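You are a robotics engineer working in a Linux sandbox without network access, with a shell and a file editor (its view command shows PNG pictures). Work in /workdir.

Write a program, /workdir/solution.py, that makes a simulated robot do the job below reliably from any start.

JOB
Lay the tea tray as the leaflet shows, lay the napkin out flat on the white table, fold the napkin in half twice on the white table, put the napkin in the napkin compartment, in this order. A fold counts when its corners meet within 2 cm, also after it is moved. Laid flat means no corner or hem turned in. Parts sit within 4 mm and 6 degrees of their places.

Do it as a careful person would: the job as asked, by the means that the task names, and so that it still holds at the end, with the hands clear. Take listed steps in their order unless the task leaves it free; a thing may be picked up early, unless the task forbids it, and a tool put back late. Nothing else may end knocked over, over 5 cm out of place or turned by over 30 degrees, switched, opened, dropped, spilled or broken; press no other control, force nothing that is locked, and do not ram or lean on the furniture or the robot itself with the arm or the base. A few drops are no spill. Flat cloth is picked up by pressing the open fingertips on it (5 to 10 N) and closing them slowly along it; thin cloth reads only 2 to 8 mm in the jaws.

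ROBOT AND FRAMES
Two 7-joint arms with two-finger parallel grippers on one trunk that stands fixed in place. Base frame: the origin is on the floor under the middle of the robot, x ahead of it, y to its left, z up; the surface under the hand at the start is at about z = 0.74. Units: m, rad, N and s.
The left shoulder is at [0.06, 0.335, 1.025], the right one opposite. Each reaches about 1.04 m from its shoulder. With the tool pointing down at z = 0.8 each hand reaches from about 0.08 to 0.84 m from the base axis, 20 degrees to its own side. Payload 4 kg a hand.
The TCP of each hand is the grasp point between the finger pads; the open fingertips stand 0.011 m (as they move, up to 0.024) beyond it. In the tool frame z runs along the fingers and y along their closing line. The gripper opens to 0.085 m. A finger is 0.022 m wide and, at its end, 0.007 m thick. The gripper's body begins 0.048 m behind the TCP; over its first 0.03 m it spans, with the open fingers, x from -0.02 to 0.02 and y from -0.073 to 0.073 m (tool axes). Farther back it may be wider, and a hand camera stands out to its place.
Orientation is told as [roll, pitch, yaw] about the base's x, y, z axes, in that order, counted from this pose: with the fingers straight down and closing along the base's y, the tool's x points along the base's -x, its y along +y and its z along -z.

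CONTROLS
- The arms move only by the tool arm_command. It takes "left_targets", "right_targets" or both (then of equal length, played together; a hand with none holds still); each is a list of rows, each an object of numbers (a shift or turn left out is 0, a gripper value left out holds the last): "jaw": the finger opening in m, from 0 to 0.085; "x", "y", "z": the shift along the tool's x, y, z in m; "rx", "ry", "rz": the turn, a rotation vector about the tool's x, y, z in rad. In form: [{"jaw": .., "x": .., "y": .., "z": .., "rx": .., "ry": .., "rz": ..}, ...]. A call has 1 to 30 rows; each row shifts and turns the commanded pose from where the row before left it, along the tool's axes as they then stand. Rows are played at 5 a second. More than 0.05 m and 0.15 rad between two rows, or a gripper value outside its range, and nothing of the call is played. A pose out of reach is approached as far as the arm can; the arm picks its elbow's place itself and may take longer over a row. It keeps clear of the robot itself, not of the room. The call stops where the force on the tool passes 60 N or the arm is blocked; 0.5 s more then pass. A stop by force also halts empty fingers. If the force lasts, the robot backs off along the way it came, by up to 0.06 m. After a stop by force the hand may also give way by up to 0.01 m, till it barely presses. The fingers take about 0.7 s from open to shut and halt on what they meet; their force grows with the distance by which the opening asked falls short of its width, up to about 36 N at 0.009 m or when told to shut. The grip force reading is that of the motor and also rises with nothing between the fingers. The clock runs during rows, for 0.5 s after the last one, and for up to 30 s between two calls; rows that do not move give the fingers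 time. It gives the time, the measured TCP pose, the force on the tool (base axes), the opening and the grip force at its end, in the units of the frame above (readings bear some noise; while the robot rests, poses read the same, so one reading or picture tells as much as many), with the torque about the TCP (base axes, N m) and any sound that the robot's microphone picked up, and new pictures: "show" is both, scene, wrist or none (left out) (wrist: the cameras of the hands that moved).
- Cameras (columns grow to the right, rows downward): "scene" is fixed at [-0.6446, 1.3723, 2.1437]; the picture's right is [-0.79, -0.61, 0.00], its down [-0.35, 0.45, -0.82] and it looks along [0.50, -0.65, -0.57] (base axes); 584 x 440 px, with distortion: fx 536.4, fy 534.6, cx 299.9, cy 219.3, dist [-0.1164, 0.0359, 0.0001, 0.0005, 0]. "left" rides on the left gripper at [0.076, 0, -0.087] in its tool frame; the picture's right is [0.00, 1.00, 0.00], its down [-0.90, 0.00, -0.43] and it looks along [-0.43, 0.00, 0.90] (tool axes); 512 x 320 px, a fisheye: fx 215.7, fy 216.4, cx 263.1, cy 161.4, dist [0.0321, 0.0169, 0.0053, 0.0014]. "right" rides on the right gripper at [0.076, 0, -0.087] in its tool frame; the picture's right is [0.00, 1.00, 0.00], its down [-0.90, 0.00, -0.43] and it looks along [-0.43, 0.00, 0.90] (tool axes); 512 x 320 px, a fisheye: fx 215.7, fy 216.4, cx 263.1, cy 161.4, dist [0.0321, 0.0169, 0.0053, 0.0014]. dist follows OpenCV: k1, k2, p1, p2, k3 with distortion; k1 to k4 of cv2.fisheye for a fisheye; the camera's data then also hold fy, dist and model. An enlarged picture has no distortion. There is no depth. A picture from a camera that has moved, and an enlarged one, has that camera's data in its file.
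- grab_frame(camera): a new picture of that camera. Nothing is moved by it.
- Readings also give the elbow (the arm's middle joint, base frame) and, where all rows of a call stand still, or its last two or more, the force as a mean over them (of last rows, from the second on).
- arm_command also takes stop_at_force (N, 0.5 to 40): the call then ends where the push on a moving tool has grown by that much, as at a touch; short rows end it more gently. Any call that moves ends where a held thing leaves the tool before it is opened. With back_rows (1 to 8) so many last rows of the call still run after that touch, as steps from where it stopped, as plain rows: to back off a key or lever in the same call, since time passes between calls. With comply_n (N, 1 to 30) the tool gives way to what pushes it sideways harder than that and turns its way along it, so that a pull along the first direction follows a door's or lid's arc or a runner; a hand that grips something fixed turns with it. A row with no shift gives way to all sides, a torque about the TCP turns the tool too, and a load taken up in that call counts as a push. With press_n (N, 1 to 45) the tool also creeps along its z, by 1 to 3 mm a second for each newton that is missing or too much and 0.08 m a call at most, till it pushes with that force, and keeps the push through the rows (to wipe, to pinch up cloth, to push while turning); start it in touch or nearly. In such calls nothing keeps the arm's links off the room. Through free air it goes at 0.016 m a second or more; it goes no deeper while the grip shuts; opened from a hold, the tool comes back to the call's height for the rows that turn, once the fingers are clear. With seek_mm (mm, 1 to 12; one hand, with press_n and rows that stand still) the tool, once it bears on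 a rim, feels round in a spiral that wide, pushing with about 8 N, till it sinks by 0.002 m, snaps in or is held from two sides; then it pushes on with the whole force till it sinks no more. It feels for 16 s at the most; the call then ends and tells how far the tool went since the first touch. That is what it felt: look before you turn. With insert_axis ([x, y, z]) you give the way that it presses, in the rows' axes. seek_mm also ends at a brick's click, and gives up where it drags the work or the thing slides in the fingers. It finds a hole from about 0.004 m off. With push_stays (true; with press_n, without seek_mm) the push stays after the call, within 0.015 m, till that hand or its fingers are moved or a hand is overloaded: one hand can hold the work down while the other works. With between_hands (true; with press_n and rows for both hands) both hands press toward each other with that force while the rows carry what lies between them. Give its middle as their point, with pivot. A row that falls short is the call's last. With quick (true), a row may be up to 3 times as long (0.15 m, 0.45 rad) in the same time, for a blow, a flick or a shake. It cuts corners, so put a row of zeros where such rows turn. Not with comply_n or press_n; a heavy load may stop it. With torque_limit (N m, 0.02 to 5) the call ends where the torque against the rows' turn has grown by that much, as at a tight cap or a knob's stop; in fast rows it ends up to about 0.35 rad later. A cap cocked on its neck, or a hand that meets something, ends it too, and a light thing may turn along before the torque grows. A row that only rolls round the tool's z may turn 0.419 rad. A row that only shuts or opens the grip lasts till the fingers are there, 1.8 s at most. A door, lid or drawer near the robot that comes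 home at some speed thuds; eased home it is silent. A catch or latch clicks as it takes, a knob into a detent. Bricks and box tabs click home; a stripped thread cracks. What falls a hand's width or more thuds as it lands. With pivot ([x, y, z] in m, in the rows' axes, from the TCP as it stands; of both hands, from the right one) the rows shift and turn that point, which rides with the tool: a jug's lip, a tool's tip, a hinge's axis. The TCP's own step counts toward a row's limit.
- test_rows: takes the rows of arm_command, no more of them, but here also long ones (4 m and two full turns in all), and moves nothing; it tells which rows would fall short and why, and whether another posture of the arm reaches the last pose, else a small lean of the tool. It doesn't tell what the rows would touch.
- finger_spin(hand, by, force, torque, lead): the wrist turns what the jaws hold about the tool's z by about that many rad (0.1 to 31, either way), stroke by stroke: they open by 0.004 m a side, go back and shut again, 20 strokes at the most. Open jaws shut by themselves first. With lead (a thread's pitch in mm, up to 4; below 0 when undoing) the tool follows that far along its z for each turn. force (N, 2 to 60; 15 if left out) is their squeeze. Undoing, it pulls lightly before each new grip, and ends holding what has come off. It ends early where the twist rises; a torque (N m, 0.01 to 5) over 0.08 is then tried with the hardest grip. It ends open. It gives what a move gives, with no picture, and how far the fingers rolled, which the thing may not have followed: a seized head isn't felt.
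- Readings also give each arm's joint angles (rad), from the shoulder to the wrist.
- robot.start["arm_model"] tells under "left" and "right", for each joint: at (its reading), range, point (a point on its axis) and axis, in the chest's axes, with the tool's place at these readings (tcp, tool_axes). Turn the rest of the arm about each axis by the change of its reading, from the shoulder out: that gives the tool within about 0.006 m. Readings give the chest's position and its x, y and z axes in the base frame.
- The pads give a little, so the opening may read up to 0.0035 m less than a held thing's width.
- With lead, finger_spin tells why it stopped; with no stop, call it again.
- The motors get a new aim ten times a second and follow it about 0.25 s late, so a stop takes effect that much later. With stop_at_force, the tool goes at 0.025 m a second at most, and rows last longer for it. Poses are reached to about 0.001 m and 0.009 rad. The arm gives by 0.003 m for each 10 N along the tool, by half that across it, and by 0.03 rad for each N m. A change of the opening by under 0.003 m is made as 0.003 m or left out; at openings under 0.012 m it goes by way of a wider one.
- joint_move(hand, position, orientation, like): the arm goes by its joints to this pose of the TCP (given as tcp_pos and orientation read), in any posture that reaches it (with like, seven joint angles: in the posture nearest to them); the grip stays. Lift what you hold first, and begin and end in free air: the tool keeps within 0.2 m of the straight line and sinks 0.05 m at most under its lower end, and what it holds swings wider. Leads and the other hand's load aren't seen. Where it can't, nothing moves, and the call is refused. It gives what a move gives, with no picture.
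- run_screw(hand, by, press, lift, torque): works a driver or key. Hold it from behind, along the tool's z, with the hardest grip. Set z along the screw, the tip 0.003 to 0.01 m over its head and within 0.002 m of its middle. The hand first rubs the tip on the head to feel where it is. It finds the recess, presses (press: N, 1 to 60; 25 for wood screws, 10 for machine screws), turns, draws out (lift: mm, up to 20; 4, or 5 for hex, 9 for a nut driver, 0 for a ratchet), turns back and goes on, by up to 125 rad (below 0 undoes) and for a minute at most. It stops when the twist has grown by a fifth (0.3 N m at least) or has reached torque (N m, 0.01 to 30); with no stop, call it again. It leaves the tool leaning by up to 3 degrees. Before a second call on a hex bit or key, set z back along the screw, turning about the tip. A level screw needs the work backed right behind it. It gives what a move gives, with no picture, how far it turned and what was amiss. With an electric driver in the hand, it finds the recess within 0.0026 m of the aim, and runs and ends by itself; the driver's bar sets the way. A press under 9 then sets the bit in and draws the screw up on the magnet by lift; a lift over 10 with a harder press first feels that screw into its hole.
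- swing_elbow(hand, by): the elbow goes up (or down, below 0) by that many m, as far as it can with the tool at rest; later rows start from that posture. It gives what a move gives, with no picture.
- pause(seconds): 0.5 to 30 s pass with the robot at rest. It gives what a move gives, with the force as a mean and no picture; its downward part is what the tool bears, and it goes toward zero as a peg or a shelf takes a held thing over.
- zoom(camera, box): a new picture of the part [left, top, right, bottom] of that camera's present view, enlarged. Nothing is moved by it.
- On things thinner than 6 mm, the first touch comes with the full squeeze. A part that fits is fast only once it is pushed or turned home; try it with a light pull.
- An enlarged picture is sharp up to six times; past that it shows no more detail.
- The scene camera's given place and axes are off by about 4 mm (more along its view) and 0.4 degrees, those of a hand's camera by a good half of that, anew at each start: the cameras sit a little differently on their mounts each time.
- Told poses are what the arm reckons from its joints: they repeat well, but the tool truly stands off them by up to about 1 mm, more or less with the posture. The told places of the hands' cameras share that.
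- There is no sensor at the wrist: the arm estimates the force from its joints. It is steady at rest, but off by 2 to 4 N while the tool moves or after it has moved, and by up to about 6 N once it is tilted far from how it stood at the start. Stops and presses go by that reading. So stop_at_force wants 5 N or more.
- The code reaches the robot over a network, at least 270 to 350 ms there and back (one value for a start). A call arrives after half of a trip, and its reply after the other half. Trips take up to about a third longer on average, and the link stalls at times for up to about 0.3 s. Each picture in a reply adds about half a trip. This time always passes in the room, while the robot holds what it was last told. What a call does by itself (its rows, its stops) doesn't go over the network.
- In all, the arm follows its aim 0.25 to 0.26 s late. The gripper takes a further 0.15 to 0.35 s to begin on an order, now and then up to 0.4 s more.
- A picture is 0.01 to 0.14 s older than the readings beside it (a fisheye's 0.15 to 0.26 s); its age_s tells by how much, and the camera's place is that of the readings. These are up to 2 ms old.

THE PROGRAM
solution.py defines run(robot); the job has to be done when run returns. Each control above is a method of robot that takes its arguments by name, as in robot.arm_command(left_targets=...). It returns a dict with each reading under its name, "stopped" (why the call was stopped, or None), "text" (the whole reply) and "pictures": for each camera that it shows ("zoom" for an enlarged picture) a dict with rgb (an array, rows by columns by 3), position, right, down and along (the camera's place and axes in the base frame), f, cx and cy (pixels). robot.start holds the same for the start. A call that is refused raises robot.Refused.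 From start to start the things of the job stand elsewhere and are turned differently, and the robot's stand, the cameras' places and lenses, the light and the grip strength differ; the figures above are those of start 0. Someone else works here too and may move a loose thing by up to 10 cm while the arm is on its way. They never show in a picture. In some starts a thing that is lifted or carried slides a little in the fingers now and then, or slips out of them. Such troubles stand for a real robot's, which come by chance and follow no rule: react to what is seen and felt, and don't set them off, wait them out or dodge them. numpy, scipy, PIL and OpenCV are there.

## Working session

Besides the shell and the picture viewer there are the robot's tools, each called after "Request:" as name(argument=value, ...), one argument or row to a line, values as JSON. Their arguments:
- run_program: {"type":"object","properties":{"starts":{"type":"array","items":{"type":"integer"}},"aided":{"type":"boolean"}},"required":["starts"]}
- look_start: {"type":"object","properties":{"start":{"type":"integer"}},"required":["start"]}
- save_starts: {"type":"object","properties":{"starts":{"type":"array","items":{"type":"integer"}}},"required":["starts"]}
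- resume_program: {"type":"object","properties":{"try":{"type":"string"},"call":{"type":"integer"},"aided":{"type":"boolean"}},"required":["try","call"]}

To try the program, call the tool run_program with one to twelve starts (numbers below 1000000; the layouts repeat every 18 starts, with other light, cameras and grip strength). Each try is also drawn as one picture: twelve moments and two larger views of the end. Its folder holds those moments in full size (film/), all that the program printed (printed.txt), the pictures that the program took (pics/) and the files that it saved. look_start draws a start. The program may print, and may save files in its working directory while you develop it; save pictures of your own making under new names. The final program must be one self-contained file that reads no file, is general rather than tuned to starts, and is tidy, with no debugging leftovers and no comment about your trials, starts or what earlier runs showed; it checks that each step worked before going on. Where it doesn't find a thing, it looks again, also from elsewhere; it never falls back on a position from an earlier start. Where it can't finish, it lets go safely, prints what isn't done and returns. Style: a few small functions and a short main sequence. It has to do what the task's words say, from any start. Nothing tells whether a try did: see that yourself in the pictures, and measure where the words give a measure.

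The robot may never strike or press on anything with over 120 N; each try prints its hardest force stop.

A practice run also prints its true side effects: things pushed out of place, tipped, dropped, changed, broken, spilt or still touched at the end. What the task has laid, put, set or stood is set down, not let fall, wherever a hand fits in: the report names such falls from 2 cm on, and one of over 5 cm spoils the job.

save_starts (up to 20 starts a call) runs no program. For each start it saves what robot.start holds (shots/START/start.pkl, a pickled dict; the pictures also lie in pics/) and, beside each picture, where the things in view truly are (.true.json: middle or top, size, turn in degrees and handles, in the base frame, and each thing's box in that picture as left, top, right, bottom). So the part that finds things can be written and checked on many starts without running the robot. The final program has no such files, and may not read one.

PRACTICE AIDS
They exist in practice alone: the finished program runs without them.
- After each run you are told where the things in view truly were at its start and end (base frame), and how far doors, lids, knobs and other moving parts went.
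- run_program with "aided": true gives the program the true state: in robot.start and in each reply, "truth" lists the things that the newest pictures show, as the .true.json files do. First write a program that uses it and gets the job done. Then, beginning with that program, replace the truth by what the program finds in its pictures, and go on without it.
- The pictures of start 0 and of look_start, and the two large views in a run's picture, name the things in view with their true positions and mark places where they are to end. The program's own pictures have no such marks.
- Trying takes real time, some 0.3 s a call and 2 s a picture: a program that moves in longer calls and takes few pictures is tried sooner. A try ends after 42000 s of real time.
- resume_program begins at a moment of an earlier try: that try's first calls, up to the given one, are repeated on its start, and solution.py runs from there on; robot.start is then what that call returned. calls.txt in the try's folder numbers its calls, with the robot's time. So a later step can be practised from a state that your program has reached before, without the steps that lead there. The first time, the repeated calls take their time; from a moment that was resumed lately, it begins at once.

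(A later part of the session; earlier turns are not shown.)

```bash
cd /workdir && cat src/cloth.py
```

```text
# ---------------------------------------------------------------- seeing the napkin

NAPKIN = 0.274                # the length of a hem
STRIPE = 0.0048               # the width of the check's white stripes

Tip = namedtuple("Tip", "xy inward angle")
Hem = namedtuple("Hem", "left right inward")
Corner = namedtuple("Corner", "xy inward gap")


class Cloth(Shape):
    """The napkin's outline in a map of the table."""

    def __init__(self, plan):
        r, g, b = plan.colours().transpose(2, 0, 1)
        super().__init__(plan, (b < 0.83 * r) & (g - b > 0.58 * (r - b)) & (g - b < 0.9 * (r - b)) & (r > 0.25), "napkin")
        self.plan, self.whiteness = plan, b / (r + 1e-6)
        self.share = self.area / NAPKIN ** 2

    def tip_at(self, xy, radius=0.03):
        near = self.inside[norm(self.inside - xy) < radius]
        return Tip(xy, unit(near.mean(0) - xy), 2 * len(near) * self.cell / radius ** 2)

    def tips(self):
        """The outline's outer bends, the sharpest first."""
        hull = cv2.convexHull(self.outline.astype(np.float32))[:, 0].astype(float)
        tips = []
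        for tip in sorted(map(self.tip_at, hull), key=lambda t: t.angle):
            if all(norm(tip.xy - t.xy) > (0.04 if t.angle < 1.8 else 0.02) for t in tips):
                tips.append(tip)
        return tips

    def tip_far_from(self, xy):
        return self.tip_at(self.outline[np.argmax(norm(self.outline - xy))])

    def hems(self):
        """Pairs of tips that may have a hem between them, each with how unlike a whole hem they look."""
        hems = []
        for a, b in permutations([t for t in self.tips() if 0.6 < t.angle < 2.6], 2):
            along, length = unit(a.xy - b.xy), norm(a.xy - b.xy)
            inward = np.array([along[1], -along[0]])
            inward *= np.sign((self.centre - a.xy) @ inward)
            beyond = -((self.outline - a.xy) @ inward).min()
            if 0.2 < length < 0.31 and beyond < 0.025 and -0.5 < heading(along) < 2.4 and b.xy[1] < max(0.3, a.xy[1] - 0.1):
                hems.append((abs(a.angle - 1.57) + abs(b.angle - 1.57) + abs(length - NAPKIN) / 0.04 + beyond / 0.03, Hem(a.xy, b.xy, inward)))
        return hems

    def corner(self, xy, inward):
        """Where the hems meet near a point, and how far short of that the cloth ends."""
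        sides = np.array([toward(heading(inward) + turn) for turn in (np.pi / 4, -np.pi / 4)])
        near = (self.outline[norm(self.outline - xy) < 0.06] - xy) @ sides.T
        hems = [near[(near[:, 1 - k] > 0.025) & (abs(near[:, k]) < 0.018), k] for k in (0, 1)]
        meet = np.array([np.median(hem) if len(hem) > 4 else 0.0 for hem in hems])
        on_diagonal = (near - meet)[abs((near - meet) @ [1, -1]) < 0.0042]
        return Corner(xy + meet @ sides, inward, on_diagonal.sum(1).min(initial=0.06) / np.sqrt(2))

    def whiteness_at(self, points):
        cells = np.round((points - self.plan.xy[0, 0]) / self.plan.res).astype(int).clip(0, len(self.whiteness) - 1)
        return self.whiteness[cells[..., 0], cells[..., 1]]

    def middle_row(self, way, insets):
        """Two points on the thread that halves the napkin, just inside its edges and the one along way first.
        That thread runs beside the middle stripe, on the side of the hem that has a stripe of its own."""
        ends = self.middle_line(way)
        along = unit(ends[0] - ends[1])
        across = np.array([-along[1], along[0]])
        rim = self.outline[abs((self.outline - self.centre) @ along) < 0.05]
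        side = max((1, -1), key=lambda s: np.median(self.whiteness_at(rim[s * (rim - self.centre) @ across > 0] - 0.003 * s * across)))
        offsets, points = np.linspace(-0.016, 0.016, 65), []
        for xy in (ends[0] - insets[0] * along, ends[1] + insets[1] * along):
            patch = xy + offsets[:, None, None] * across + 1.25 * offsets[16:-16, None] * along
            profile = np.convolve(np.median(self.whiteness_at(patch), 1), np.hanning(15), "same")
            points.append(xy + (offsets[np.argmax(profile)] + side * STRIPE / 2) * across)
        return points

    def overhang(self, way):
        """For layers that run along way from a crease: how far the longest reaches past half a hem."""
        corners = self.corners()
        a, b = corners[np.argsort(corners @ way)[:2]]
        out = unit([(a - b)[1], (b - a)[0]])
        return abs((self.outline - a) @ out).max() - NAPKIN / 2

    def corner_near(self, xy, out):
        """The corner that points along out: between the outline's tip and where the two hems would meet."""
        sides = np.array([toward(heading(out) + turn) for turn in (np.pi / 4, -np.pi / 4)])
        near = self.outline[norm(self.outline - xy) < 0.045]
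        if not len(near):
            raise Setback("a corner of the napkin is not where it was")
        tip = near[np.argmax(near @ out)]
        return (tip + (near[norm(near - tip) < 0.025] @ sides.T).max(0) @ sides) / 2


def table_edge(plan):
    """The x at which the white table begins in a map: the farthest line along which the colour changes."""
    change = norm(np.median(np.gradient(cv2.GaussianBlur(plan.rgb, (0, 0), 1.5), axis=0), 1))
    last = np.flatnonzero(change >= min(5, 0.3 * change.max()))[-1]
    return plan.xy[np.argmax(change * (abs(np.arange(len(change)) - last) < 8)), 0, 0]


# ---------------------------------------------------------------- handling the napkin

ONE_LAYER, TWO_LAYERS = 0.0011, 0.0026   # the least that the jaws read on them
STILL = {"z": 1e-4}
SPREAD_TRIES = 36

# A place to touch: the heading of the closing line, the turn or the slide that is to follow, and how far the closing line may be off.
Spot = namedtuple("Spot", "xy closing turn slide leeway", defaults=(0.0, np.zeros(2), 0.3))


def tip_spot(tip, inward, deeper):
    """Where to pinch a tip so that both fingers press on it; it is to be turned until it points inward."""
    inset = np.clip(0.026 / np.tan(min(tip.angle, 2.5) / 2), 0.026, 0.04) + deeper
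    return Spot(tip.xy + inset * tip.inward, heading(tip.inward) + np.pi / 2, wrap(heading(inward) - heading(tip.inward)))


def slope(length, last=0.012):
    """The way (how far before its end, how high) on which hanging cloth is drawn onto the table."""
    return [(length + 0.08, length + 0.017), (length + 0.012, length - 0.008), (0.052, last + 0.02), (0, last)]


def comb(run, last=0.012):
    """The same from beyond the table's edge, which combs out what is turned under at the trailing hem."""
    return [(run - 0.08, 0.29), (run + 0.045, 0.29), (run + 0.045, 0.17), (run - 0.05, 0.11), (run - 0.15, 0.045), (0, last)]


class Hands:
    """The ways in which the two hands work on cloth."""

    def __init__(self, rig, tray):
        self.rig, self.tray = rig, tray
        self.tea_things = np.array([(*(tray + p.place), 0, 0, p.radius + 0.003, FLOOR_Z + p.seat + p.height) for p in PARTS])

    def parked(self, hand):
        return Pose(np.array([0.42, 0.58 if hand == "left" else self.tray[1] - 0.08, 1.0]), SIDE[hand] * np.pi, jaw=0.085)

    def clear(self):
        """Take the empty hands up and aside."""
        rig = self.rig
        rig.attempt({h: [raised(rig.pose(h), max(0, TABLE_Z + 0.17 - rig.pose(h).p[2])), self.parked(h)] for h in HANDS})
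        rig.settle(0.9)

    def room(self, pose):
        """How far a hand keeps from the leaflet behind and from the things on the tray."""
        balls, radii = hand_balls(pose), HAND_BALLS[:, 3]
        leaflet = 0.82 * (self.tray[0] + 0.18 - balls[:, 0]) + 0.57 * (balls[:, 2] - TABLE_Z)
        return min((leaflet - radii).min(), clearance(np.c_[balls, radii], self.tea_things))

    def grips(self, hand, spot, z, yaw=None):
        """The best poses in which a hand can touch a spot, each with a cost."""
        turns = [(wrap(spot.closing + np.pi / 2, 0, np.pi) + off * spot.leeway + k * np.pi, abs(off) * (spot.leeway > 0))
                 for off in np.linspace(-1, 1, 5 if spot.leeway else 1) for k in range(-2, 3)]
        grips = []
        for turn, off in turns if yaw is None else [(yaw, 0)]:
            for pitch in np.radians(np.arange(-40, 41, 4)):
                pose = fingertips_on(spot.xy, z, turn, pitch)
                twist = abs(turn - mid_yaw(hand, pose)), abs(turn + spot.turn - mid_yaw(hand, pose))
                if (twist[0] < 2.8 or yaw is not None) and all(NEAR < norm(arm_span(hand, p)) < REACH and self.room(p) > 0.005 for p in (pose, shifted(pose, spot.slide))):
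                    grips.append((0.5 * abs(pitch) + pitch ** 2 + off + 0.03 * twist[0] + 3 * max(0, twist[1] - 2.5), pose))
        if not grips:
            raise OutOfReach(f"the napkin is out of the {hand} hand's reach")
        return sorted(grips, key=lambda g: g[0])[:50]

    def choose_grips(self, spots, z, holder=None, yaws=None):
        options = {h: self.grips(h, s, z, yaws and yaws[h]) for h, s in spots.items()}
        if holder:
            options[holder] = [(0, self.rig.pose(holder))]
        if len(options) == 1:
            return {h: grips[0][1] for h, grips in options.items()}
        pairs = [(a[0] + b[0] + 40 * max(0, 0.02 - hand_gap(a[1], b[1])), a[1], b[1]) for a in options["left"] for b in options["right"]]
        best = dict(zip(HANDS, min(pairs, key=lambda p: p[0])[1:]))
        return {h: best[h] for h in spots}

    def touch(self, spots, z, jaw=0.0):
        """Bring the fingertips to just over the spots."""
        grips = {h: raised(g, -1.5 * jaw ** 2)._replace(jaw=jaw) for h, g in self.choose_grips(spots, z).items()}
        self.rig.move({h: [raised(g, 0.08), raised(g, 0.015), g] for h, g in grips.items()})
        return grips

    def lift_off(self, hands, height=0.08):
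        self.rig.attempt({h: [raised(self.rig.pose(h), height)] for h in hands})

    def pinch(self, spots, jaw=0.036, press=7, holder=None):
        """Press the open fingertips on the spots and shut them slowly; tells the poses in which the hands are to carry."""
        rig = self.rig
        on_tray = any(all(abs(spot.xy - self.tray) < TRAY / 2) for spot in spots.values())
        grips = self.choose_grips(spots, (FLOOR_Z if on_tray else TABLE_Z) + 0.001, holder)
        places = {**{h: rig.pose(h) for h in HANDS if h == holder}, **grips}
        span = places["left"].p - places["right"].p if len(places) == 2 else np.zeros(3)
        rows, ways = {}, {}
        for hand, grip in grips.items():
            R = axes(grip)
            touch = grip._replace(p=grip.p + R[:, 2] * 1.3 * jaw ** 2, jaw=jaw)
            aside = SIDE[hand] * unit(span)[:2]
            ways[hand] = [shifted(touch, 0.05 * aside, 0.13), raised(touch, 0.05), raised(touch, 0.012), raised(touch, 0.001)]
            give = -R[:2, 1] @ aside * jaw / 16
            rows[hand] = [STILL] * 6 + [{**STILL, "jaw": float(j), "y": float(give)} for j in np.linspace(jaw, 0, 9)[1:]] + [STILL] * 2
        try:
            rig.move(ways)
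        except Setback as setback:
            raise OutOfReach(setback) from None
        if rig.play(rows, press_n=press):
            rig.play({h: [{**STILL, "jaw": float(j)} for j in np.linspace(rig.width(h), 0, 5)[1:]] + [STILL] * 2 for h in grips}, press_n=6)
        self.lift_off(grips, 0.03)
        return {h: Pose(rig.pose(h).p, wrap(spots[h].closing + np.pi / 2, grips[h].yaw, np.pi) + spots[h].turn) for h in grips}

    def press_open(self, hands, way, jaw, slide):
        """Press the shut fingertips down and iron the cloth by opening them, while the hands slide along way."""
        rows = {}
        for hand in hands:
            along = float(axes(self.rig.pose(hand))[:2, 1] @ way)
            first = min(slide, jaw / 2)
            rows[hand] = ([STILL] * 5 + [{**STILL, "jaw": float(j), "y": along * first / 8} for j in np.linspace(0, jaw, 9)[1:]]
                          + [{**STILL, "y": along * (slide - first) / 4}] * 4)
        self.rig.play(rows, press_n=7.5)
        self.lift_off(hands)

    def check_hold(self, hands, least=ONE_LAYER):
        for hand in hands:
            if not least <= self.rig.width(hand) < 0.02:
                raise Setback(f"the {hand} hand has no proper hold of the napkin")

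    def span(self):
        return norm(fingertips(self.rig.pose("left")) - fingertips(self.rig.pose("right")))

    def side_by_side(self, carry, x, y_right):
        """End poses for both hands in a line along y, as far apart as they are now."""
        ys = {"right": y_right, "left": y_right + self.span() - 0.002}
        return {h: pose._replace(p=np.array([x, ys[h], 0])) for h, pose in carry.items()}

    def stretch(self, span):
        """Part the hands up to this span, or till the cloth is taut; tells by how much."""
        rig, before = self.rig, self.span()
        away = unit(rig.pose("left").p - rig.pose("right").p)[:2]
        if span > before + 0.005 and rig.attempt({"left": [shifted(rig.pose("left"), away * (span - before))]}, step=0.01, stop_at_force=5):
            rig.go("left", shifted(rig.pose("left"), -0.012 * away))
        self.check_hold(HANDS)
        return self.span() - before

    def hang(self, tops, lift):
        """Lift the cloth and take the hands to these poses; two keep their distance as they swing round."""
        starts = {h: raised(self.rig.pose(h), lift) for h in tops}
        ways = {h: [starts[h]] for h in tops}
        for s in (0.25, 0.5, 0.75) if len(tops) == 2 else ():
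            poses = {h: blend(starts[h], tops[h], s) for h in HANDS}
            chord = (fingertips(poses["left"]) - fingertips(poses["right"]))[:2]
            for h in HANDS:
                ways[h].append(shifted(poses[h], SIDE[h] * unit(chord) * (self.span() - 0.002 - norm(chord)) / 2))
        self.rig.move({h: ways[h] + [tops[h]] for h in tops})
        self.check_hold(tops)

    def drape(self, ends, way, descent, span=None):
        """Hang the cloth from the hands and draw it onto the table, so that it trails taut behind their end poses."""
        paths = {h: [end._replace(p=at(end.p[:2] - back * way, TABLE_Z + TIPS + up)) for back, up in descent] for h, end in ends.items()}
        self.hang({h: path[0] for h, path in paths.items()}, descent[0][1] * (0.36 if len(ends) == 2 else 0.95))
        if span:
            gain = self.stretch(span)
            paths["left"] = [shifted(pose, gain * Y) for pose in paths["left"]]
        self.rig.move({h: path[1:] for h, path in paths.items()}, step=0.03)

    def let_go(self, hands, way=(0, 0)):
        """Open the fingers and draw them off the cloth."""
        ways = {}
        for hand in hands:
            pose = opened(self.rig.pose(hand), 0.03)
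            clear = pose._replace(p=pose.p - 0.035 * axes(pose)[:, 2] + at(0.008 * np.array(way), 0))
            ways[hand] = [pose, shifted(pose, 0.002 * np.array(way)), clear, raised(clear, 0.05)]
        self.rig.move(ways)


class Napkin(Hands):
    """Spreads the napkin, on the free table between the tray and the table's left end."""

    def __init__(self, rig, tray):
        super().__init__(rig, tray)
        self.clear()
        self.edge = self.find_edge(tray + [-0.2, 0.5], 0.13)
        self.front, self.back = self.edge + 0.04, min(tray[0] + 0.15, 0.7)
        self.right = tray[1] + 0.18
        self.middle = np.array([self.back - NAPKIN / 2, self.right + NAPKIN / 2])
        self.last_hem = np.zeros(2)

    # ---- looking

    def find_edge(self, xy, half):
        self.rig.go("left", viewpoint("left", np.maximum(xy + 0.1 * X, [0.42, 0]), 0.4, np.pi))
        return table_edge(Plan(self.rig.look("left", at(xy, TABLE_Z), 1.45 * half), xy, half, TABLE_Z))

    def glance(self, hand, xy, half, z=TABLE_Z + 0.002):
        return Cloth(Plan(self.rig.look(hand, at(xy, z), half), xy, half * 1.1, z))

    def see(self, hand, xy, half, z=TABLE_Z + 0.002, aside=0.0):
        self.rig.go(hand, viewpoint(hand, xy + aside * Y, min(0.46, 0.1 + 1.4 * half), SIDE[hand] * np.pi))
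        return self.glance(hand, xy, half, z)

    def find(self):
        """Find the whole napkin, with both hands empty."""
        self.clear()
        for xy in self.middle + np.array([[0, 0.05], [0, 0.3], [-0.05, -0.2]]):
            try:
                cloth = self.see("left", xy, 0.3)
                if self.edge - 0.02 < cloth.centre[0] and cloth.centre[1] < self.right + 0.58:
                    return cloth if abs(cloth.outline - xy).max() < 0.29 else self.see("left", cloth.centre, 0.3)
            except Setback as setback:
                print("Looking for the napkin:", setback)
        raise Setback("the napkin was not found")

    def recover(self):
        """Lay down whatever the hands still hold, well inside the table."""
        rig = self.rig
        holding = [h for h in HANDS if ONE_LAYER <= rig.width(h) < 0.02]
        for hand in HANDS:
            if hand not in holding:
                rig.attempt({hand: [raised(rig.pose(hand), 0.002)._replace(jaw=max(0.04, rig.width(hand)))]})
                rig.attempt({hand: [raised(rig.pose(hand), max(0, TABLE_Z + 0.17 - rig.pose(hand).p[2])), self.parked(hand)]})
        if holding:
            poses = {h: rig.pose(h) for h in holding}
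            shift = self.middle - np.mean([p.p[:2] for p in poses.values()], 0)
            rig.attempt({h: [raised(p, 0.04), shifted(p, shift, 0.04), shifted(p, shift + 0.05 * X, TABLE_Z + 0.04 - p.p[2])] for h, p in poses.items()})
            rig.attempt({h: [rig.pose(h)._replace(jaw=0.04), raised(rig.pose(h), 0.1)] for h in holding})

    # ---- spreading

    def take_tip(self, hand, look, inward, holder=None, depths=(0.0, 0.012, 0.024), most=0.02):
        """Pinch the tip that look finds; after a miss, or a hold thicker than most, again and farther in."""
        for deeper in depths:
            carry = self.pinch({hand: tip_spot(look(), inward, deeper)}, holder=holder)
            if ONE_LAYER <= self.rig.width(hand) < most:
                return carry
            self.rig.go(hand, raised(self.rig.pose(hand), -0.02))
            self.let_go([hand])
        raise Setback(f"the {hand} hand could not take a corner")

    def untangle(self):
        """The tip that trails behind a hand is a corner, and behind a corner trails the opposite one. Laid down by
        these two the napkin is a triangle, whose apex shares a hem with either."""
        rig = self.rig
        end = np.array([np.clip(0.46, self.front + 0.09, self.back - 0.12), self.right + 0.4])

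        def handiest():
            return min(self.find().tips(), key=lambda t: t.angle + t.xy @ (X - Y) + 20 * max(0, self.right - t.xy[1], self.front - t.xy[0], t.xy[0] - self.back))

        def trailing():
            return self.see("right", end - 0.26 * Y, 0.19).tip_far_from(end)

        def apex():
            return self.see("left", base + 0.1 * X, 0.2, aside=self.right + 0.24 - base[1]).tip_far_from(base - X)

        for last in (False, False, True):
            self.drape({"left": self.take_tip("left", handiest, -Y)["left"]._replace(p=at(end, 0))}, Y, slope(0.35))
            if last or norm(trailing().xy - end) > 0.315:
                break
            self.let_go(["left"], Y)
        carry = {"left": rig.pose("left")._replace(tilt=np.zeros(2)), **self.take_tip("right", trailing, Y, "left")}
        ends = self.side_by_side(carry, max(self.front + 0.02, 0.35), self.right + 0.02)
        self.drape(ends, -X, slope(0.175), 0.325)
        self.let_go(["left"], -X)
        base = (ends["left"].p + ends["right"].p)[:2] / 2
        carry = {"right": carry["right"]._replace(yaw=carry["right"].yaw + np.pi / 4)}
        carry.update(self.take_tip("left", apex, -X - Y, "right", (0.012, 0.034, 0.05), TWO_LAYERS))
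        self.drape(self.side_by_side(carry, self.back, self.right + 0.027), X, comb(self.back - self.edge), 0.22)
        self.let_go(HANDS, X)
        self.last_hem = -X

    def lay_by(self, hem):
        """Pinch both ends of a hem, lay the napkin out behind it the same side up, and iron the pinches open."""
        along = unit(hem.left - hem.right)
        across = np.array([along[1], -along[0]])
        way, span = -np.sign(hem.inward @ across) * X, NAPKIN - 0.03
        x = self.back - 0.04 if way[0] > 0 else self.edge + 0.075
        carry = self.pinch({h: Spot(xy - 0.015 * SIDE[h] * along + 0.027 * hem.inward, heading(across), -heading(across)) for h, xy in zip(HANDS, hem)})
        self.last_hem = -way
        self.check_hold(HANDS)
        spots = {h: Spot(end.p[:2], 0.0, slide=0.025 * way) for h, end in self.side_by_side(carry, x, self.right + 0.015).items()}
        ends = self.choose_grips(spots, TABLE_Z + 0.001, yaws={h: carry[h].yaw for h in HANDS})
        self.drape(ends, way, comb(x - self.edge, 0.022) if way[0] > 0 else slope(0.23, 0.022), span)
        poses = {h: self.rig.pose(h) for h in HANDS}
        self.rig.move({h: [shifted(p, -0.004 * way, -0.009), shifted(p, -0.016 * way, ends[h].p[2] - p.p[2])] for h, p in poses.items()}, step=0.008)
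        self.press_open(HANDS, way, 0.036, 0.038)

    def lay_by_best_hem(self, cloth, bent):
        """Lay the napkin out anew by the best hem in reach; tells whether there was one.
        The far hem and the right one let it be combed, which straightens bent corners if they trail."""
        def cost(flaw, hem):
            along = unit(hem.left - hem.right)
            uncombed = hem.inward @ [along[1], -along[0]] > 0
            held = sum(min(norm(c.xy - hem.left), norm(c.xy - hem.right)) < 0.06 for c in bent)
            return flaw + 0.6 * held + (hem.inward @ self.last_hem > 0.7) + (cloth.share > 0.85) * uncombed * (0.9 + 0.2 * hem.inward[0])

        for _, hem in sorted(cloth.hems(), key=lambda h: cost(*h)):
            try:
                self.lay_by(hem)
                return True
            except OutOfReach:
                self.recover()
        return False

    def unbend(self, corner):
        """Take a corner that stands up by its faces, carry it inward and press its crease the other way."""
        rig, inward = self.rig, corner.inward
        hand, hinge = "left" if inward[1] < 0 else "right", corner.xy + max(corner.gap, 0.0095) * inward
        self.clear()
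        grip = raised(self.touch({hand: Spot(hinge, heading(inward), slide=0.075 * inward, leeway=0)}, TABLE_Z + 0.003, 0.032)[hand], 0.0015)
        rig.go(hand, *[grip._replace(jaw=jaw) for jaw in (0.022, 0.014, 0.006, 0, 0, 0)])
        if rig.width(hand) >= ONE_LAYER:
            way = [shifted(grip, on * inward, up)._replace(jaw=None) for on, up in ((0.008, 0.018), (0.03, 0.028), (0.055, 0.018), (0.075, 0.003))]
            rig.go(hand, *way, step=0.015)
            rig.play({hand: [STILL] * 6}, press_n=8)
            self.lift_off([hand], 0.02)
            rig.go(hand, *way[2::-1], step=0.015)
        rig.go(hand, rig.pose(hand)._replace(jaw=0.03), raised(rig.pose(hand), 0.002), raised(rig.pose(hand), 0.08))

    def bent_corners(self, cloth, limit):
        """Look at each corner from right above; tells those that end short by more than the limit."""
        points = sorted(cloth.corners(), key=lambda c: heading(c - cloth.centre))
        corners = [self.see("left", xy, 0.075).corner(xy, unit(np.mean(points, 0) - xy)) for xy in points]
        return [corner for corner in corners if corner.gap > limit]

    def spread(self):
        """Work on the napkin till it is seen to lie flat. Corners are unbent for as long as that helps; then it is laid out anew."""
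        fruitless, lays_due, last_gaps = 0, 0, np.inf
        for count in range(SPREAD_TRIES):
            leeway = 0.0003 * max(0, count - SPREAD_TRIES / 2)
            try:
                cloth = self.find()
                bent = self.bent_corners(cloth, 0.0078 + leeway) if cloth.share > 0.88 else []
                if not bent and all(np.less(cloth.misfit(NAPKIN), np.array([0.012, 0.0095, 0.014]) + leeway)):
                    return cloth
                gaps = sum(corner.gap for corner in bent)
                if gaps > last_gaps - 0.003:
                    lays_due = 2
                if bent and lays_due <= 0:
                    last_gaps = gaps
                    for corner in bent:
                        self.unbend(corner)
                    continue
                fruitless, lays_due, last_gaps = fruitless + (cloth.share < 0.85) + (cloth.share < 0.7), lays_due - 1, np.inf
                if fruitless > 5 or cloth.share < 0.48 or not self.lay_by_best_hem(cloth, bent):
                    fruitless = lays_due = 0
                    self.untangle()
            except Setback as setback:
                print("Spreading the napkin:", setback)
                self.recover()
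        raise Setback("the napkin would not lie flat")
```

```bash
cd /workdir && cat src/fold.py
```

```text
# ---------------------------------------------------------------- folding and stowing the napkin

# The doubled napkin lies a little askew, so that its near right corners hang over the table's edge and can be taken by their faces.
SKEW, OVERHANG, LEAN = 0.2, 0.022, 0.7
ALONG, ACROSS = toward(np.pi / 2 - SKEW), toward(-SKEW)

# The first fold's way down: how far before the end, how high, how far the fingers lean back.
DESCENT = ((0.175, 0.14, 0), (0.175, 0.075, 0.2), (0.1, 0.04, 0.45), (0.03, 0.02, 0.65), (0.012, 0.013, 0.65), (0, 0.008, 0.65))
# The second fold's way over: the part of the way, the height, the part of the right hand's half turn, the left hand's lean.
FLIP = ((0.03, 0.02, 0, 0.6), (0.12, 0.045, 0.1, 0.3), (0.32, 0.07, 0.35, -0.1), (0.52, 0.08, 0.6, -0.4),
        (0.77, 0.06, 0.85, -0.55), (0.93, 0.028, 1, -0.55), (1, 0.011, 1, -0.55))
# The way down into the compartment: how far before the end, how high.
DRAPE = ((0.1, 0.17), (0.085, 0.118), (0.03, 0.04), (0.012, 0.018), (0, 0.012))


def face_grip(hand, xy, up, way, lean):
    """The pose that has the shut fingertips over a point, closing along way and leaning that way."""
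    return leaned(Pose(at(xy, TABLE_Z + up + TIPS), wrap(heading(way) + np.pi / 2, SIDE[hand] * np.pi, np.pi)), lean * way)


def crease_grip(xy, up, turn, lean=0.65):
    """The right hand's pose on the first crease, leaning outward as far as it reaches and, past that, along the crease."""
    for tilt in [-a * ACROSS for a in np.arange(lean, 0.25, -0.03)] + [-min(lean, 0.25) * ACROSS + b * ALONG for b in np.arange(0, 1, 0.03)]:
        pose = leaned(Pose(at(xy, TABLE_Z + up + TIPS), -SKEW - np.pi * (0.5 + turn)), tilt)
        if norm(arm_span("right", pose)) < REACH:
            break
    return pose


class Folder(Napkin):
    """Folds the flat napkin and puts it in its compartment; leeway is added to what the checks of the folds allow."""

    def __init__(self, rig, tray, leeway):
        super().__init__(rig, tray)
        self.leeway = leeway

    def take_measure(self, cloth):
        """Find out how the left camera sits, and with it just where the table ends."""
        self.rig.calibrate("left", at(cloth.centre, TABLE_Z + 0.002), 0.2, Cloth)
        self.edge = self.find_edge(np.array([self.edge, self.right + 0.34]), 0.05)

    def fold_once(self, cloth, corner):
        """Pinch up both ends of the middle thread, comb the hanging halves over the table's edge and lay them down.
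        The right hand keeps its hold."""
        rig = self.rig
        ends = cloth.middle_row(Y, (0.016, 0.016))
        closing = heading(ends[0] - ends[1]) - np.pi / 2
        carry = self.pinch({h: Spot(xy, closing, -closing - SKEW, leeway=0) for h, xy in zip(HANDS, ends)}, jaw=0.042)
        self.check_hold(HANDS)
        right = corner + 0.122 * ACROSS + 0.016 * ALONG
        left = right + (self.span() - 0.002) * ALONG
        paths = {"left": [leaned(carry["left"]._replace(p=at(left - back * ACROSS, TABLE_Z + TIPS + up)), -lean * ACROSS) for back, up, lean in DESCENT],
                 "right": [crease_grip(right - back * ACROSS, up, 0, lean) for back, up, lean in DESCENT]}
        self.hang({h: path[0] for h, path in paths.items()}, 0.05)
        rig.move({h: path[1:] for h, path in paths.items()}, step=0.03)
        self.check_hold(HANDS)
        wide = opened(rig.pose("left"), 0.03)
        rig.go("left", wide, shifted(wide, 0.012 * ACROSS, 0.012), shifted(wide, 0.01 * ACROSS, 0.07))
        return self.see("left", corner + NAPKIN * (ALONG / 2 + ACROSS / 4), 0.18)

    def take_by_faces(self, hand, corner, out, way):
        """Bring a finger up under a corner that points along out over the table's edge, and shut the other on it."""
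        rig = self.rig

        def grip(depth, jaw=0.06):
            return opened(face_grip(hand, np.array([self.edge - 0.015, (corner + depth * way)[1]]), 0.002, way, LEAN), jaw)

        over = shifted(grip(-0.007), -0.025 * X, 0.07)
        upright = leaned(shifted(over, 0.08 * way, 0.1), -LEAN * way)
        rig.go(hand, shifted(upright, -0.14 * way) if hand == "right" else upright, over)
        corner = self.glance(hand, corner, 0.06).corner_near(corner, unit(out))
        under = raised(grip(0.027), -0.05)
        rig.go(hand, shifted(under, -0.025 * X), step=0.03)
        rig.go(hand, under, *[grip(0.019, jaw) for jaw in (0.06, 0.048, 0.036, 0.024, 0.016, 0.008, 0, 0, 0)], step=0.012)
        self.check_hold([hand])
        return corner

    def fold_twice(self, strip, corner):
        """Carry the right end of the doubled napkin over onto its left end."""
        rig = self.rig
        target = strip.farthest(ALONG - ACROSS)
        corner = self.take_by_faces("left", corner, -ALONG - ACROSS, ALONG)
        starts = {h: fingertips(rig.pose(h))[:2] for h in HANDS}

        def carry(steps):
            ends = {h: target + ((starts[h] - corner) @ ACROSS + aside) * ACROSS - depth * ALONG
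                    for h, aside, depth in (("left", 0.004, 0.019), ("right", 0.005, 0.012))}
            xy = {h: [starts[h] + s * (ends[h] - starts[h]) for s, *_ in steps] for h in HANDS}
            rig.move({"left": [face_grip("left", c, up, ALONG, lean) for c, (_, up, _, lean) in zip(xy["left"], steps)],
                      "right": [crease_grip(c - 0.008 * np.sin(np.pi * s) * ACROSS, up + 0.004, turn) for c, (s, up, turn, _) in zip(xy["right"], steps)]}, step=0.018)
            self.check_hold(HANDS)

        for steps in (FLIP[:4], FLIP[4:5]):
            carry(steps)
            target = self.glance("left", target, 0.06).corner_near(target, unit(ALONG - ACROSS))
        carry(FLIP[5:6])
        carry(FLIP[6:])
        self.let_go(["right"])
        self.let_go(["left"])
        self.clear()
        return self.see("left", target + NAPKIN / 4 * (ACROSS - ALONG), 0.13, TABLE_Z + 0.005)

    def check_folds(self, square):
        """Layers that have shifted on each other make the outline longer than half a hem, or notch its corner."""
        over = square.sides() - NAPKIN / 2
        faults = (over.max(), (over[:2] + over[2:]).max() / 2, -over.min(), square.misfit(NAPKIN / 2)[0])
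        if any(np.greater(faults, np.array([0.0105, 0.007, 0.016, 0.012]) + self.leeway)):
            raise Setback("the corners of the folded napkin do not meet")

    def fold(self, cloth):
        self.take_measure(cloth)
        corner = np.array([self.edge - OVERHANG, max(0.02, self.right - 0.01, 0.31 - 0.8 * self.edge)])
        strip = self.fold_once(self.find(), corner)
        if abs(strip.share - 0.5) > 0.05 or strip.overhang(-ACROSS) > 0.008 + self.leeway:
            raise Setback("the first fold is not in the middle")
        square = self.fold_twice(strip, corner)
        self.check_folds(square)
        return square

    def slide(self, square):
        """Press the folded napkin with the open fingers and slide it so that its near side hangs over the table's edge."""
        left, right = square.middle_line(Y)
        along = unit(left - right)
        across = np.array([along[1], -along[0]])
        corner = square.corner_near(square.farthest(along - across), unit(along - across))
        start = corner - 0.058 * along + 0.042 * across
        end = np.array([self.edge - OVERHANG + 0.042, max(start[1], 0.6 - 0.9 * self.edge)])
        turn = wrap(np.pi / 2 - heading(along))
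        self.touch({"left": Spot(start, heading(along), turn, end - start, 0)}, TABLE_Z + 0.009, 0.075)
        pose = self.rig.pose("left")
        slide = self.rig.rows({"left": [shifted(pose, end - start)._replace(yaw=pose.yaw + turn)]}, 0.006)
        self.rig.play({"left": [STILL] * 6 + slide["left"] + [STILL]}, press_n=7)
        self.lift_off(["left"])
        return self.see("left", end + 0.026 * X - 0.01 * Y, 0.13, TABLE_Z + 0.005)

    def slide_to_edge(self, square):
        for _ in range(3):
            square = self.slide(square)
            if abs(np.sort(square.corners()[:, 0])[:2] - self.edge + OVERHANG).max() < 0.008:
                return square
        raise Setback("the folded napkin would not slide to the table's edge")

    def stow(self, square, compartment):
        """Both hands take the napkin's near side, the left one at its four corners, and drape it into the compartment.
        The right hand then holds the layers down while the left one draws out from under them."""
        rig, ways, leans = self.rig, {"left": toward(SKEW - np.pi / 2), "right": Y}, {"left": LEAN, "right": 0.5}
        square = self.slide_to_edge(square)
        for hand in HANDS:
            out = SIDE[hand] * Y - X
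            self.take_by_faces(hand, square.farthest(out), out, ways[hand])
        starts = {h: fingertips(rig.pose(h))[:2] - 0.001 * SIDE[h] * Y for h in HANDS}
        shift = compartment - square.centre - 0.005 * X
        path = [(0.005 * X, 0.03), (0.06 * X, 0.17)] + [(shift + back * X, up) for back, up in DRAPE]
        for stops, step in ((path[:2], 0.02), (path[2:3], 0.025), (path[3:], 0.012)):
            rig.move({h: [face_grip(h, starts[h] + offset, up, ways[h], leans[h]) for offset, up in stops] for h in HANDS}, step)
            self.check_hold(HANDS)
        self.let_go(["right"], -Y)
        pin = face_grip("right", starts["left"] + shift + [0.008, -0.045], 0.02, Y, 0.4)._replace(jaw=0.0)
        rig.go("right", raised(pin, 0.05), pin)
        rig.play({"right": [STILL] * 8}, press_n=6, push_stays=True)
        self.let_go(["left"])
        self.lift_off(["right"])
        self.clear()
        square = self.see("right", compartment, 0.13, FLOOR_Z + 0.005)
        self.check_folds(square)
        if (abs(square.outline - compartment) > COMPARTMENT / 2).any():
            raise Setback("the napkin is not all in its compartment")
```

```bash
cd /workdir && cat src/tray.py; cat lg2.sh
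```

```text
# ---------------------------------------------------------------- seeing the tray and its parts

FLOOR_Z, RIM_Z = TABLE_Z + 0.006, TABLE_Z + 0.016
TRAY, COMPARTMENT = np.array([0.335, 0.24]), np.array([0.198, 0.224])

# place: from the tray's middle, as the leaflet shows it; on: the part beneath; seat: how high the foot then stands over the tray's floor.
# grip: the width that is gripped, and the fingertips' height over the foot.
# rings: edges (height, radius, how far a spout stands out). bands: looks (colour, height, radii, weight).
Part = namedtuple("Part", "name radius height place on seat grip rings bands")
PARTS = [
    Part("coaster", 0.029, 0.016, (0.1036, -0.072), None, 0.0, (0.058, 0.003), [(0.015, 0.0288, 0)],
         [("wood", 0.016, 0.013, 0.027, 1), ("wood", 0.016, 0.032, 0.036, -1), ("red", 0.016, 0, 0.016, -4)]),
    Part("teacup", 0.0275, 0.066, (0.1036, -0.072), "coaster", 0.009, (0.054, 0.036), [(0.0655, 0.0271, 0), (0.0655, 0.0246, 0)],
         [("green", 0.066, 0.0245, 0.0272, 1.2), ("green", 0.066, 0, 0.022, -2)]),
    Part("teacup cover", 0.028, 0.027, (0.1036, -0.072), "teacup", 0.068, (0.015, 0.017), [(0.009, 0.0279, 0), (0.0265, 0.0075, 0)],
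         [("wood", 0.011, 0.016, 0.026, 0.5), ("wood", 0.011, 0.032, 0.036, -0.5), ("red", 0.027, 0, 0.006, 0.5), ("red", 0.011, 0.016, 0.026, -1)]),
    Part("sugar pot", 0.025, 0.042, (0.1036, 0.004), None, 0.0, (0.05, 0.014), [(0.0415, 0.0249, 0), (0.0415, 0.0223, 0)],
         [("blue", 0.042, 0.022, 0.025, 1.2), ("blue", 0.042, 0, 0.02, -2)]),
    Part("sugar pot lid", 0.025, 0.027, (0.1036, 0.004), "sugar pot", 0.035, (0.015, 0.017), [(0.009, 0.0248, 0), (0.0265, 0.0075, 0)],
         [("blue", 0.011, 0, 0.023, 1), ("blue", 0.011, 0.029, 0.033, -1)]),
    Part("creamer", 0.022, 0.052, (0.1036, 0.074), None, 0.0, (0.04, 0.01), [(0.052, 0.018, 0.0054), (0.052, 0.0163, 0.0054), (0.045, 0.0139, 0.001)],
         [("light", 0.052, 0.0145, 0.0175, 1.3), ("light", 0.04, 0, 0.01, -1.3), ("odd", 0.052, 0, 0.03, -3)]),
]

# Where a part stands: its middle, the height of its foot and the heading of its spout.
Stand = namedtuple("Stand", "xy z spout", defaults=(TABLE_Z, 0.0))


def tints(plan):
    """How much each spot of a map looks like each of the parts' colours."""
    r, g, b = plan.colours().transpose(2, 0, 1)
    warm, reddish = b < 0.75 * r, g - b < 0.52 * (r - b)
    green, blue = g > 1.05 * np.maximum(r, b) + 0.01, b > 1.12 * r + 0.02
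    return dict(wood=warm & ~reddish, red=warm & reddish, green=green, blue=blue & ~green,
                light=np.minimum(np.minimum(r, b), 1.15), odd=green | blue | (warm & ~reddish) | (g < 0.12))


def tray_shape(plan):
    return Shape(plan, tints(plan)["red"], "tea tray")


def spot_part(pic, part, centre, half, z):
    """Where near centre a picture looks most like a part whose foot is at z, and how much (1 at best)."""
    plans = {height: Plan(pic, centre, half + 0.036, z + height) for height in {band[1] for band in part.bands}}
    radii = 0.001 * np.hypot(*np.mgrid[-36:37, -36:37])
    likeness = 0
    for colour, height, inner, outer, weight in part.bands:
        band = (radii >= inner) & (radii <= outer)
        likeness = likeness + weight * cv2.filter2D(tints(plans[height])[colour].astype(np.float32), -1, band / band.sum())[36:-36, 36:-36]
    best = np.unravel_index(np.argmax(likeness), likeness.shape)
    return float(likeness[best]), plans[height].xy[36:-36, 36:-36][best]


def fit_rings(pic, part, stand):
    """The stand near this one at which the part's edges show the most contrast."""
    image = cv2.GaussianBlur(pic["rgb"].astype(np.float32), (0, 0), 1.0)
    angles = np.arange(-np.pi, np.pi, np.pi / 90)

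    def contrast(tries):
        total = 0
        for height, radius, spout in part.rings:
            sides = []
            for off in (-0.0006, 0.0006):
                reach = radius + spout * np.exp(-(angles / 0.335) ** 2) + off
                ring = tries[:, None, :2] + reach[:, None] * np.moveaxis(toward(angles + tries[:, 2:]), 0, -1)
                pixels = project(pic, np.dstack([ring, np.full(ring.shape[:2], stand.z + height)]))
                sides.append(cv2.remap(image, pixels.astype(np.float32), None, cv2.INTER_LINEAR))
            total = total + np.sqrt(norm(sides[0] - sides[1])).mean(1) * np.sqrt(radius)
        return total

    best = np.array([*stand.xy, stand.spout])
    spouted = any(ring[2] for ring in part.rings)
    for shift, turn in ((0.007, 0), (0.0007, np.pi), (0.001, 0.12), (0.0003, 0.03)):
        shifts = np.linspace(-shift, shift, 21 if turn == 0 else 5)
        turns = np.linspace(-turn, turn, 91 if turn > 1 else 13) if spouted and turn else [0.0]
        tries = best + np.stack(np.meshgrid(shifts, shifts, turns), -1).reshape(-1, 3)
        best = tries[np.argmax(contrast(tries))]
    return Stand(best[:2], stand.z, best[2])


# ---------------------------------------------------------------- laying the tray

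PITCHES, YAWS = np.radians(np.arange(-32, 33, 4)), np.radians(np.arange(-400, 41, 10))
SPOUT = np.pi / 2             # the heading of the creamer's spout on the tray, as the leaflet shows it


def grip_on(part, stand, yaw, pitch):
    width, height = part.grip
    return fingertips_on(stand.xy, stand.z + height, yaw, pitch, width)._replace(jaw=width + 0.016)


def gripper_balls(pose):
    """Balls (x, y, z, radius) that stand for the whole hand with its fingers."""
    half, tip = pose.jaw / 2, TIPS - 1.5 * pose.jaw ** 2
    finger = np.array([[x, half + 0.004, tip - 0.004, 0.005] for x in (-0.007, 0.007)] + [[x, half + 0.006, tip - 0.02, 0.007] for x in (-0.006, 0.006)]
                      + [[0, half + 0.012, tip - 0.04, 0.015], [0, half / 2 + 0.032, -0.05, 0.022]])
    balls = np.vstack([finger, finger * [1, -1, 1, 1], HAND_BALLS[4:]])
    return np.c_[pose.p + balls[:, :3] @ axes(pose).T, balls[:, 3]]


def clearance(balls, blocks):
    """The least gap between balls and blocks (x, y, half length, half width, rounding, top)."""
    aside = norm(np.maximum(abs(balls[:, None, :2] - blocks[:, :2]) - blocks[:, 2:4], 0)) - blocks[:, 4]
    above = balls[:, None, 2] - blocks[:, 5]
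    return (np.where(above > 0, np.hypot(np.maximum(aside, 0), above), aside) - balls[:, 3:]).min()


class Tray:
    """Finds the tray and lays it with the right hand."""

    def __init__(self, rig):
        self.rig, self.stands, self.laid = rig, {}, set()
        self.find()

    def look(self, xy, height, half, over=None):
        self.rig.go("right", viewpoint("right", xy if over is None else over, height, -np.pi if half > 0.2 else None))
        return self.rig.look("right", at(xy, RIM_Z), half)

    def find(self):
        """Look for the tray from place to place, and measure it from three sides."""
        for xy in np.array([[0.52, -0.16], [0.55, 0.05], [0.5, -0.3]]):
            try:
                shape = tray_shape(Plan(self.look(xy, 0.46, 0.33), xy, 0.33, RIM_Z))
                if abs(shape.area / TRAY.prod() - 1) < 0.2:
                    corners = self.rig.calibrate("right", at(shape.centre, RIM_Z), 0.22, tray_shape)
                    self.xy, self.yaw = corners.mean(0), heading(corners[1] + corners[2] - corners[0] - corners[3])
                    return
            except Setback as setback:
                print("Looking for the tray:", setback)
        raise Setback("the tea tray was not found")

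    def measure(self):
        """Look whether the tray has been shifted, and with it the parts that stand on it."""
        pic = self.look(self.xy, 0.45, 0.26, self.xy + [0.04, -0.02])
        shape = tray_shape(Plan(pic, self.xy, 0.29, RIM_Z))
        if norm(shape.corners().mean(0) - self.xy) > 0.005:
            old_xy, old_yaw = self.xy, self.yaw
            self.find()
            for name, stand in self.stands.items():
                if stand.z > TABLE_Z:
                    self.stands[name] = stand._replace(xy=self.xy + turned(stand.xy - old_xy, self.yaw - old_yaw))
        return pic

    def compartment(self):
        return self.xy + turned(-0.06 * X, self.yaw)

    def level_at(self, xy):
        return FLOOR_Z if all(abs(xy - self.xy) < TRAY / 2) else TABLE_Z

    def survey(self, wanted):
        """Find the parts that are still to be laid, from more and more places till the wanted one is seen."""
        found = {part.name: (0.6, None) for part in PARTS if part.name not in self.laid}
        for count, offset in enumerate([None, (0.06, -0.24), (0.2, -0.25), (-0.08, -0.28), (0.0, 0.2)]):
            centre = self.xy + (offset or 0)
            pic = self.look(centre, 0.46, 0.33) if offset else self.measure()
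            for part in PARTS:
                if part.name in found:
                    found[part.name] = max(found[part.name], spot_part(pic, part, centre, 0.29, TABLE_Z), key=lambda f: f[0])
            if offset and min(score for score, _ in found.values()) > 0.7:
                break
        self.stands.update({name: Stand(xy, self.level_at(xy)) for name, (_, xy) in found.items() if xy is not None})
        if found[wanted.name][1] is None:
            raise Setback(f"the {wanted.name} was not found")

    def recognise(self, pic, part, stand):
        score, xy = spot_part(pic, part, stand.xy, 0.03, stand.z)
        if score < 0.55:
            raise Setback(f"the {part.name} is not where it was")
        return fit_rings(pic, part, stand._replace(xy=xy))

    def locate(self, part):
        """Measure a part from right above it."""
        stand = self.stands[part.name]
        over = np.maximum(stand.xy, self.xy + [-1, -0.38])
        self.stands[part.name] = self.recognise(self.look(stand.xy, 0.29, 0.08, over), part, stand)
        return self.stands[part.name]

    def goal(self, part):
        xy = self.xy + turned(part.place, self.yaw)
        return Stand((xy + self.stands[part.on].xy) / 2 if part.on else xy, FLOOR_Z + part.seat, self.yaw + SPOUT)

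    def blocks(self, moving):
        """What is in the way of a part: the other parts, the tray's rims, and the wall at the table's end."""
        others = [(*self.stands[p.name].xy, 0, 0, p.radius, self.stands[p.name].z + p.height) for p in PARTS if p is not moving and p.name in self.stands]
        rims = [(*(self.xy + x * X), 0, TRAY[1] / 2, 0.004, RIM_Z + 0.002) for x in (-0.1635, 0.043, 0.1635)]
        rims += [(*(self.xy + y * Y), TRAY[0] / 2, 0, 0.004, RIM_Z + 0.002) for y in (-0.116, 0.116)]
        return np.array(others + rims + [(*(self.xy - 0.99 * Y), 1, 0, 0.5, 3)])

    def choose_grip(self, part, stand, goal):
        """The poses in which to take a part and to set it down: clear of all else, and as upright as reach allows.
        Behind the tray the leaflet may stand close to a part's left."""
        blocks, spouted = self.blocks(part), part.rings[0][2] > 0
        turn = wrap(goal.spout - stand.spout) if spouted else 0.0

        def cost(where, yaw, pitch):
            pose = grip_on(part, where, yaw, pitch)
            if abs(yaw - mid_yaw("right", pose)) > 2.7 or not NEAR < norm(arm_span("right", pose)) < REACH - 0.003:
                return np.inf
            on_spout = spouted and abs(np.sin(yaw - where.spout)) > 0.7
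            balls = gripper_balls(pose)
            leaflet = np.array([[*(where.xy + [0.2, 0.25]), 0.2, 0.2, 0, TABLE_Z + 0.12]])
            by_leaflet = all(where.xy - self.xy > [0.17, -0.3]) * max(0, 0.012 - clearance(balls, leaflet))
            return 2 * on_spout + 100 * max(0, 0.012 - clearance(balls, blocks)) + 10 * by_leaflet + abs(pitch) / 2

        takes = np.array([[cost(stand, yaw, pitch) for yaw in YAWS] for pitch in PITCHES])
        puts = np.array([[cost(goal, yaw + turn, pitch) for yaw in YAWS] for pitch in PITCHES])
        apart = YAWS - YAWS[:, None]
        total = takes[:, :, None] + puts[:, None] + 0.03 * abs(apart + turn) + np.where(spouted & (abs(wrap(apart)) > 0.01), np.inf, 0)
        if not np.isfinite(total.min()):
            raise Setback(f"the {part.name} is out of reach")
        k, i, j = np.unravel_index(np.argmin(total), total.shape)
        return grip_on(part, stand, YAWS[i], PITCHES[k]), grip_on(part, goal, YAWS[j] + turn, PITCHES[k])

    def route(self, part, stand, goal, take, put):
        """Poses that carry a part low over the table and round the tall things, and turn it over the empty compartment.
        They leave room for the part to sag in the fingers."""
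        pitch = take.tilt @ toward(take.yaw)
        lane = at((self.xy[0] - 0.02, goal.xy[1]), put.yaw)
        knots = [at(stand.xy, take.yaw), at(np.minimum(stand.xy, [self.xy[0] + 0.12, 1]), take.yaw), at(lane, take.yaw), lane, at(goal.xy, put.yaw)]
        if norm(goal.xy - stand.xy) < 0.02 and abs(put.yaw - take.yaw) < 0.5:
            knots = [knots[0], knots[-1]]
        stops = np.vstack([np.linspace(a, b, 2 + int(norm((b - a) / [0.022, 0.022, 0.14])))[1:] for a, b in zip(knots[:1] + knots, knots)])
        blocks, feet, sag = self.blocks(part), [], min(part.height - part.grip[1], 0.018)
        for *xy, yaw in stops:
            ring = np.array([[*(xy + part.radius * toward(a)), TABLE_Z - sag, 0] for a in np.arange(12) * np.pi / 6])
            balls = np.vstack([ring, gripper_balls(grip_on(part, Stand(xy), yaw, pitch)._replace(jaw=part.grip[0]))])
            feet.append(next((up for up in np.arange(0.028, 0.15, 0.004) if clearance(balls + [0, 0, up, 0], blocks) > 0.008), 0.15))
        feet[-1] = max(feet[-1], goal.z - TABLE_Z + sag + 0.008)
        steps = np.arange(len(feet))
        feet = np.max(feet - 0.025 * np.maximum(abs(steps - steps[:, None]) - 1, 0), axis=1)
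        return [grip_on(part, Stand(stop[:2], TABLE_Z + up), stop[2], pitch)._replace(jaw=None) for stop, up in zip(stops, feet)]

    def holds(self, part):
        return abs(self.rig.width("right") - part.grip[0] + 0.001) < 0.006

    def take(self, part, stand, grip):
        rig = self.rig
        hover = raised(grip, part.height - part.grip[1] + 0.02)._replace(jaw=2 * part.radius + 0.016)
        rig.go("right", raised(hover, max(0, TABLE_Z + 0.15 - hover.p[2])), hover)
        if norm(self.recognise(rig.look("right", at(stand.xy, stand.z + part.height), 0.05), part, stand).xy - stand.xy) > 0.007:
            raise Setback(f"the {part.name} has been moved")
        if rig.attempt({"right": [grip]}, step=0.01, stop_at_force=12):
            raise Setback(f"the fingers met something on the way to the {part.name}")
        rig.play({"right": [{"jaw": part.grip[0] + 0.004}, {"jaw": 0.0}, {"jaw": 0.0}]})
        if not self.holds(part):
            raise Setback(f"the {part.name} is not in the fingers")

    def set_down(self, part, grip):
        """Lower a part till it bears on something, and let it go."""
        rig = self.rig
        rig.go("right", raised(grip, min(0.028, rig.pose("right").p[2] - grip.p[2]))._replace(jaw=None), step=0.02)
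        rig.attempt({"right": [raised(grip, -0.008)._replace(jaw=None)]}, step=0.0015, stop_at_force=6)
        self.withdraw(grip.jaw)

    def withdraw(self, jaw):
        rig = self.rig
        rig.play({"right": [{"jaw": jaw}, {"jaw": jaw}]})
        rig.attempt({"right": [raised(rig.pose("right"), max(0.05, TABLE_Z + 0.16 - rig.pose("right").p[2]))]})

    def bring(self, part, stand, goal):
        take, put = self.choose_grip(part, stand, goal)
        route = self.route(part, stand, goal, take, put)
        carrying = False
        try:
            self.take(part, stand, take)
            carrying = True
            self.rig.go("right", *route, step=0.025)
            self.set_down(part, put)
        except Setback:
            if carrying and self.holds(part):
                self.rig.attempt({"right": [raised(self.rig.pose("right"), 0.05), raised(take, 0.12)._replace(jaw=None)]})
                self.set_down(part, take)
            else:
                self.withdraw(take.jaw)
            raise
        self.stands[part.name] = goal

    def misplaced(self, part, leeway):
        stand, goal = self.locate(part), self.goal(part)
        askew = abs(wrap(stand.spout - goal.spout)) if part.rings[0][2] else 0.0
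        return max(norm(stand.xy - goal.xy) / 0.004, askew / np.radians(6)) > leeway

    def lay(self, part):
        """Bring a part to its place, and again till it is seen to sit there. One that was laid before is only checked, if it still does."""
        lost, leeway = part.name not in self.laid, 0.85 if part.name in self.laid else 0.4
        self.laid.discard(part.name)
        for _ in range(9):
            try:
                if lost:
                    self.survey(part)
                if not self.misplaced(part, leeway):
                    self.laid.add(part.name)
                    return
                self.bring(part, self.stands[part.name], self.goal(part))
                self.measure()
                lost, leeway = False, min(leeway + 0.1, 0.9)
            except Setback as setback:
                print(f"Laying the {part.name}:", setback)
                lost = True
        raise Setback(f"the {part.name} could not be laid")
#!/bin/bash
# lg2.sh NNN starts... : compact log
n=$1; shift
for s in "$@"; do d=/workdir/runs/${n}_start$s; echo "== $s"; sed -E -e 's/, /,/g; s/ F \[[-0-9,]*\]//g; s/ t [0-9.]+//; s/ real [0-9]+//; s/ p \[([0-9.]+),([-0-9.]+),[0-9.]+\]/ (\1,\2)/g; s/ tilt 0//g; s/ sides \[[0-9,]*\]//; s/ over [-0-9]+ [-0-9]+ open [0-9.]+//; s/  open [0-9.]+//; s/^VIEW /V/; s/; the commanded.*//' $d/log.txt | grep -v 'settle\|stretch\|changed by as much\|PRINT.*stopped in' | awk '{k=$0; sub(/^V[0-9]+ /,"",k); sub(/misfit.*hems/,"",k); if(k!=p) print; p=k}' | cut -c1-${W:-150}; grep -A8 Traceback $d/printed.txt 2>/dev/null; done
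```

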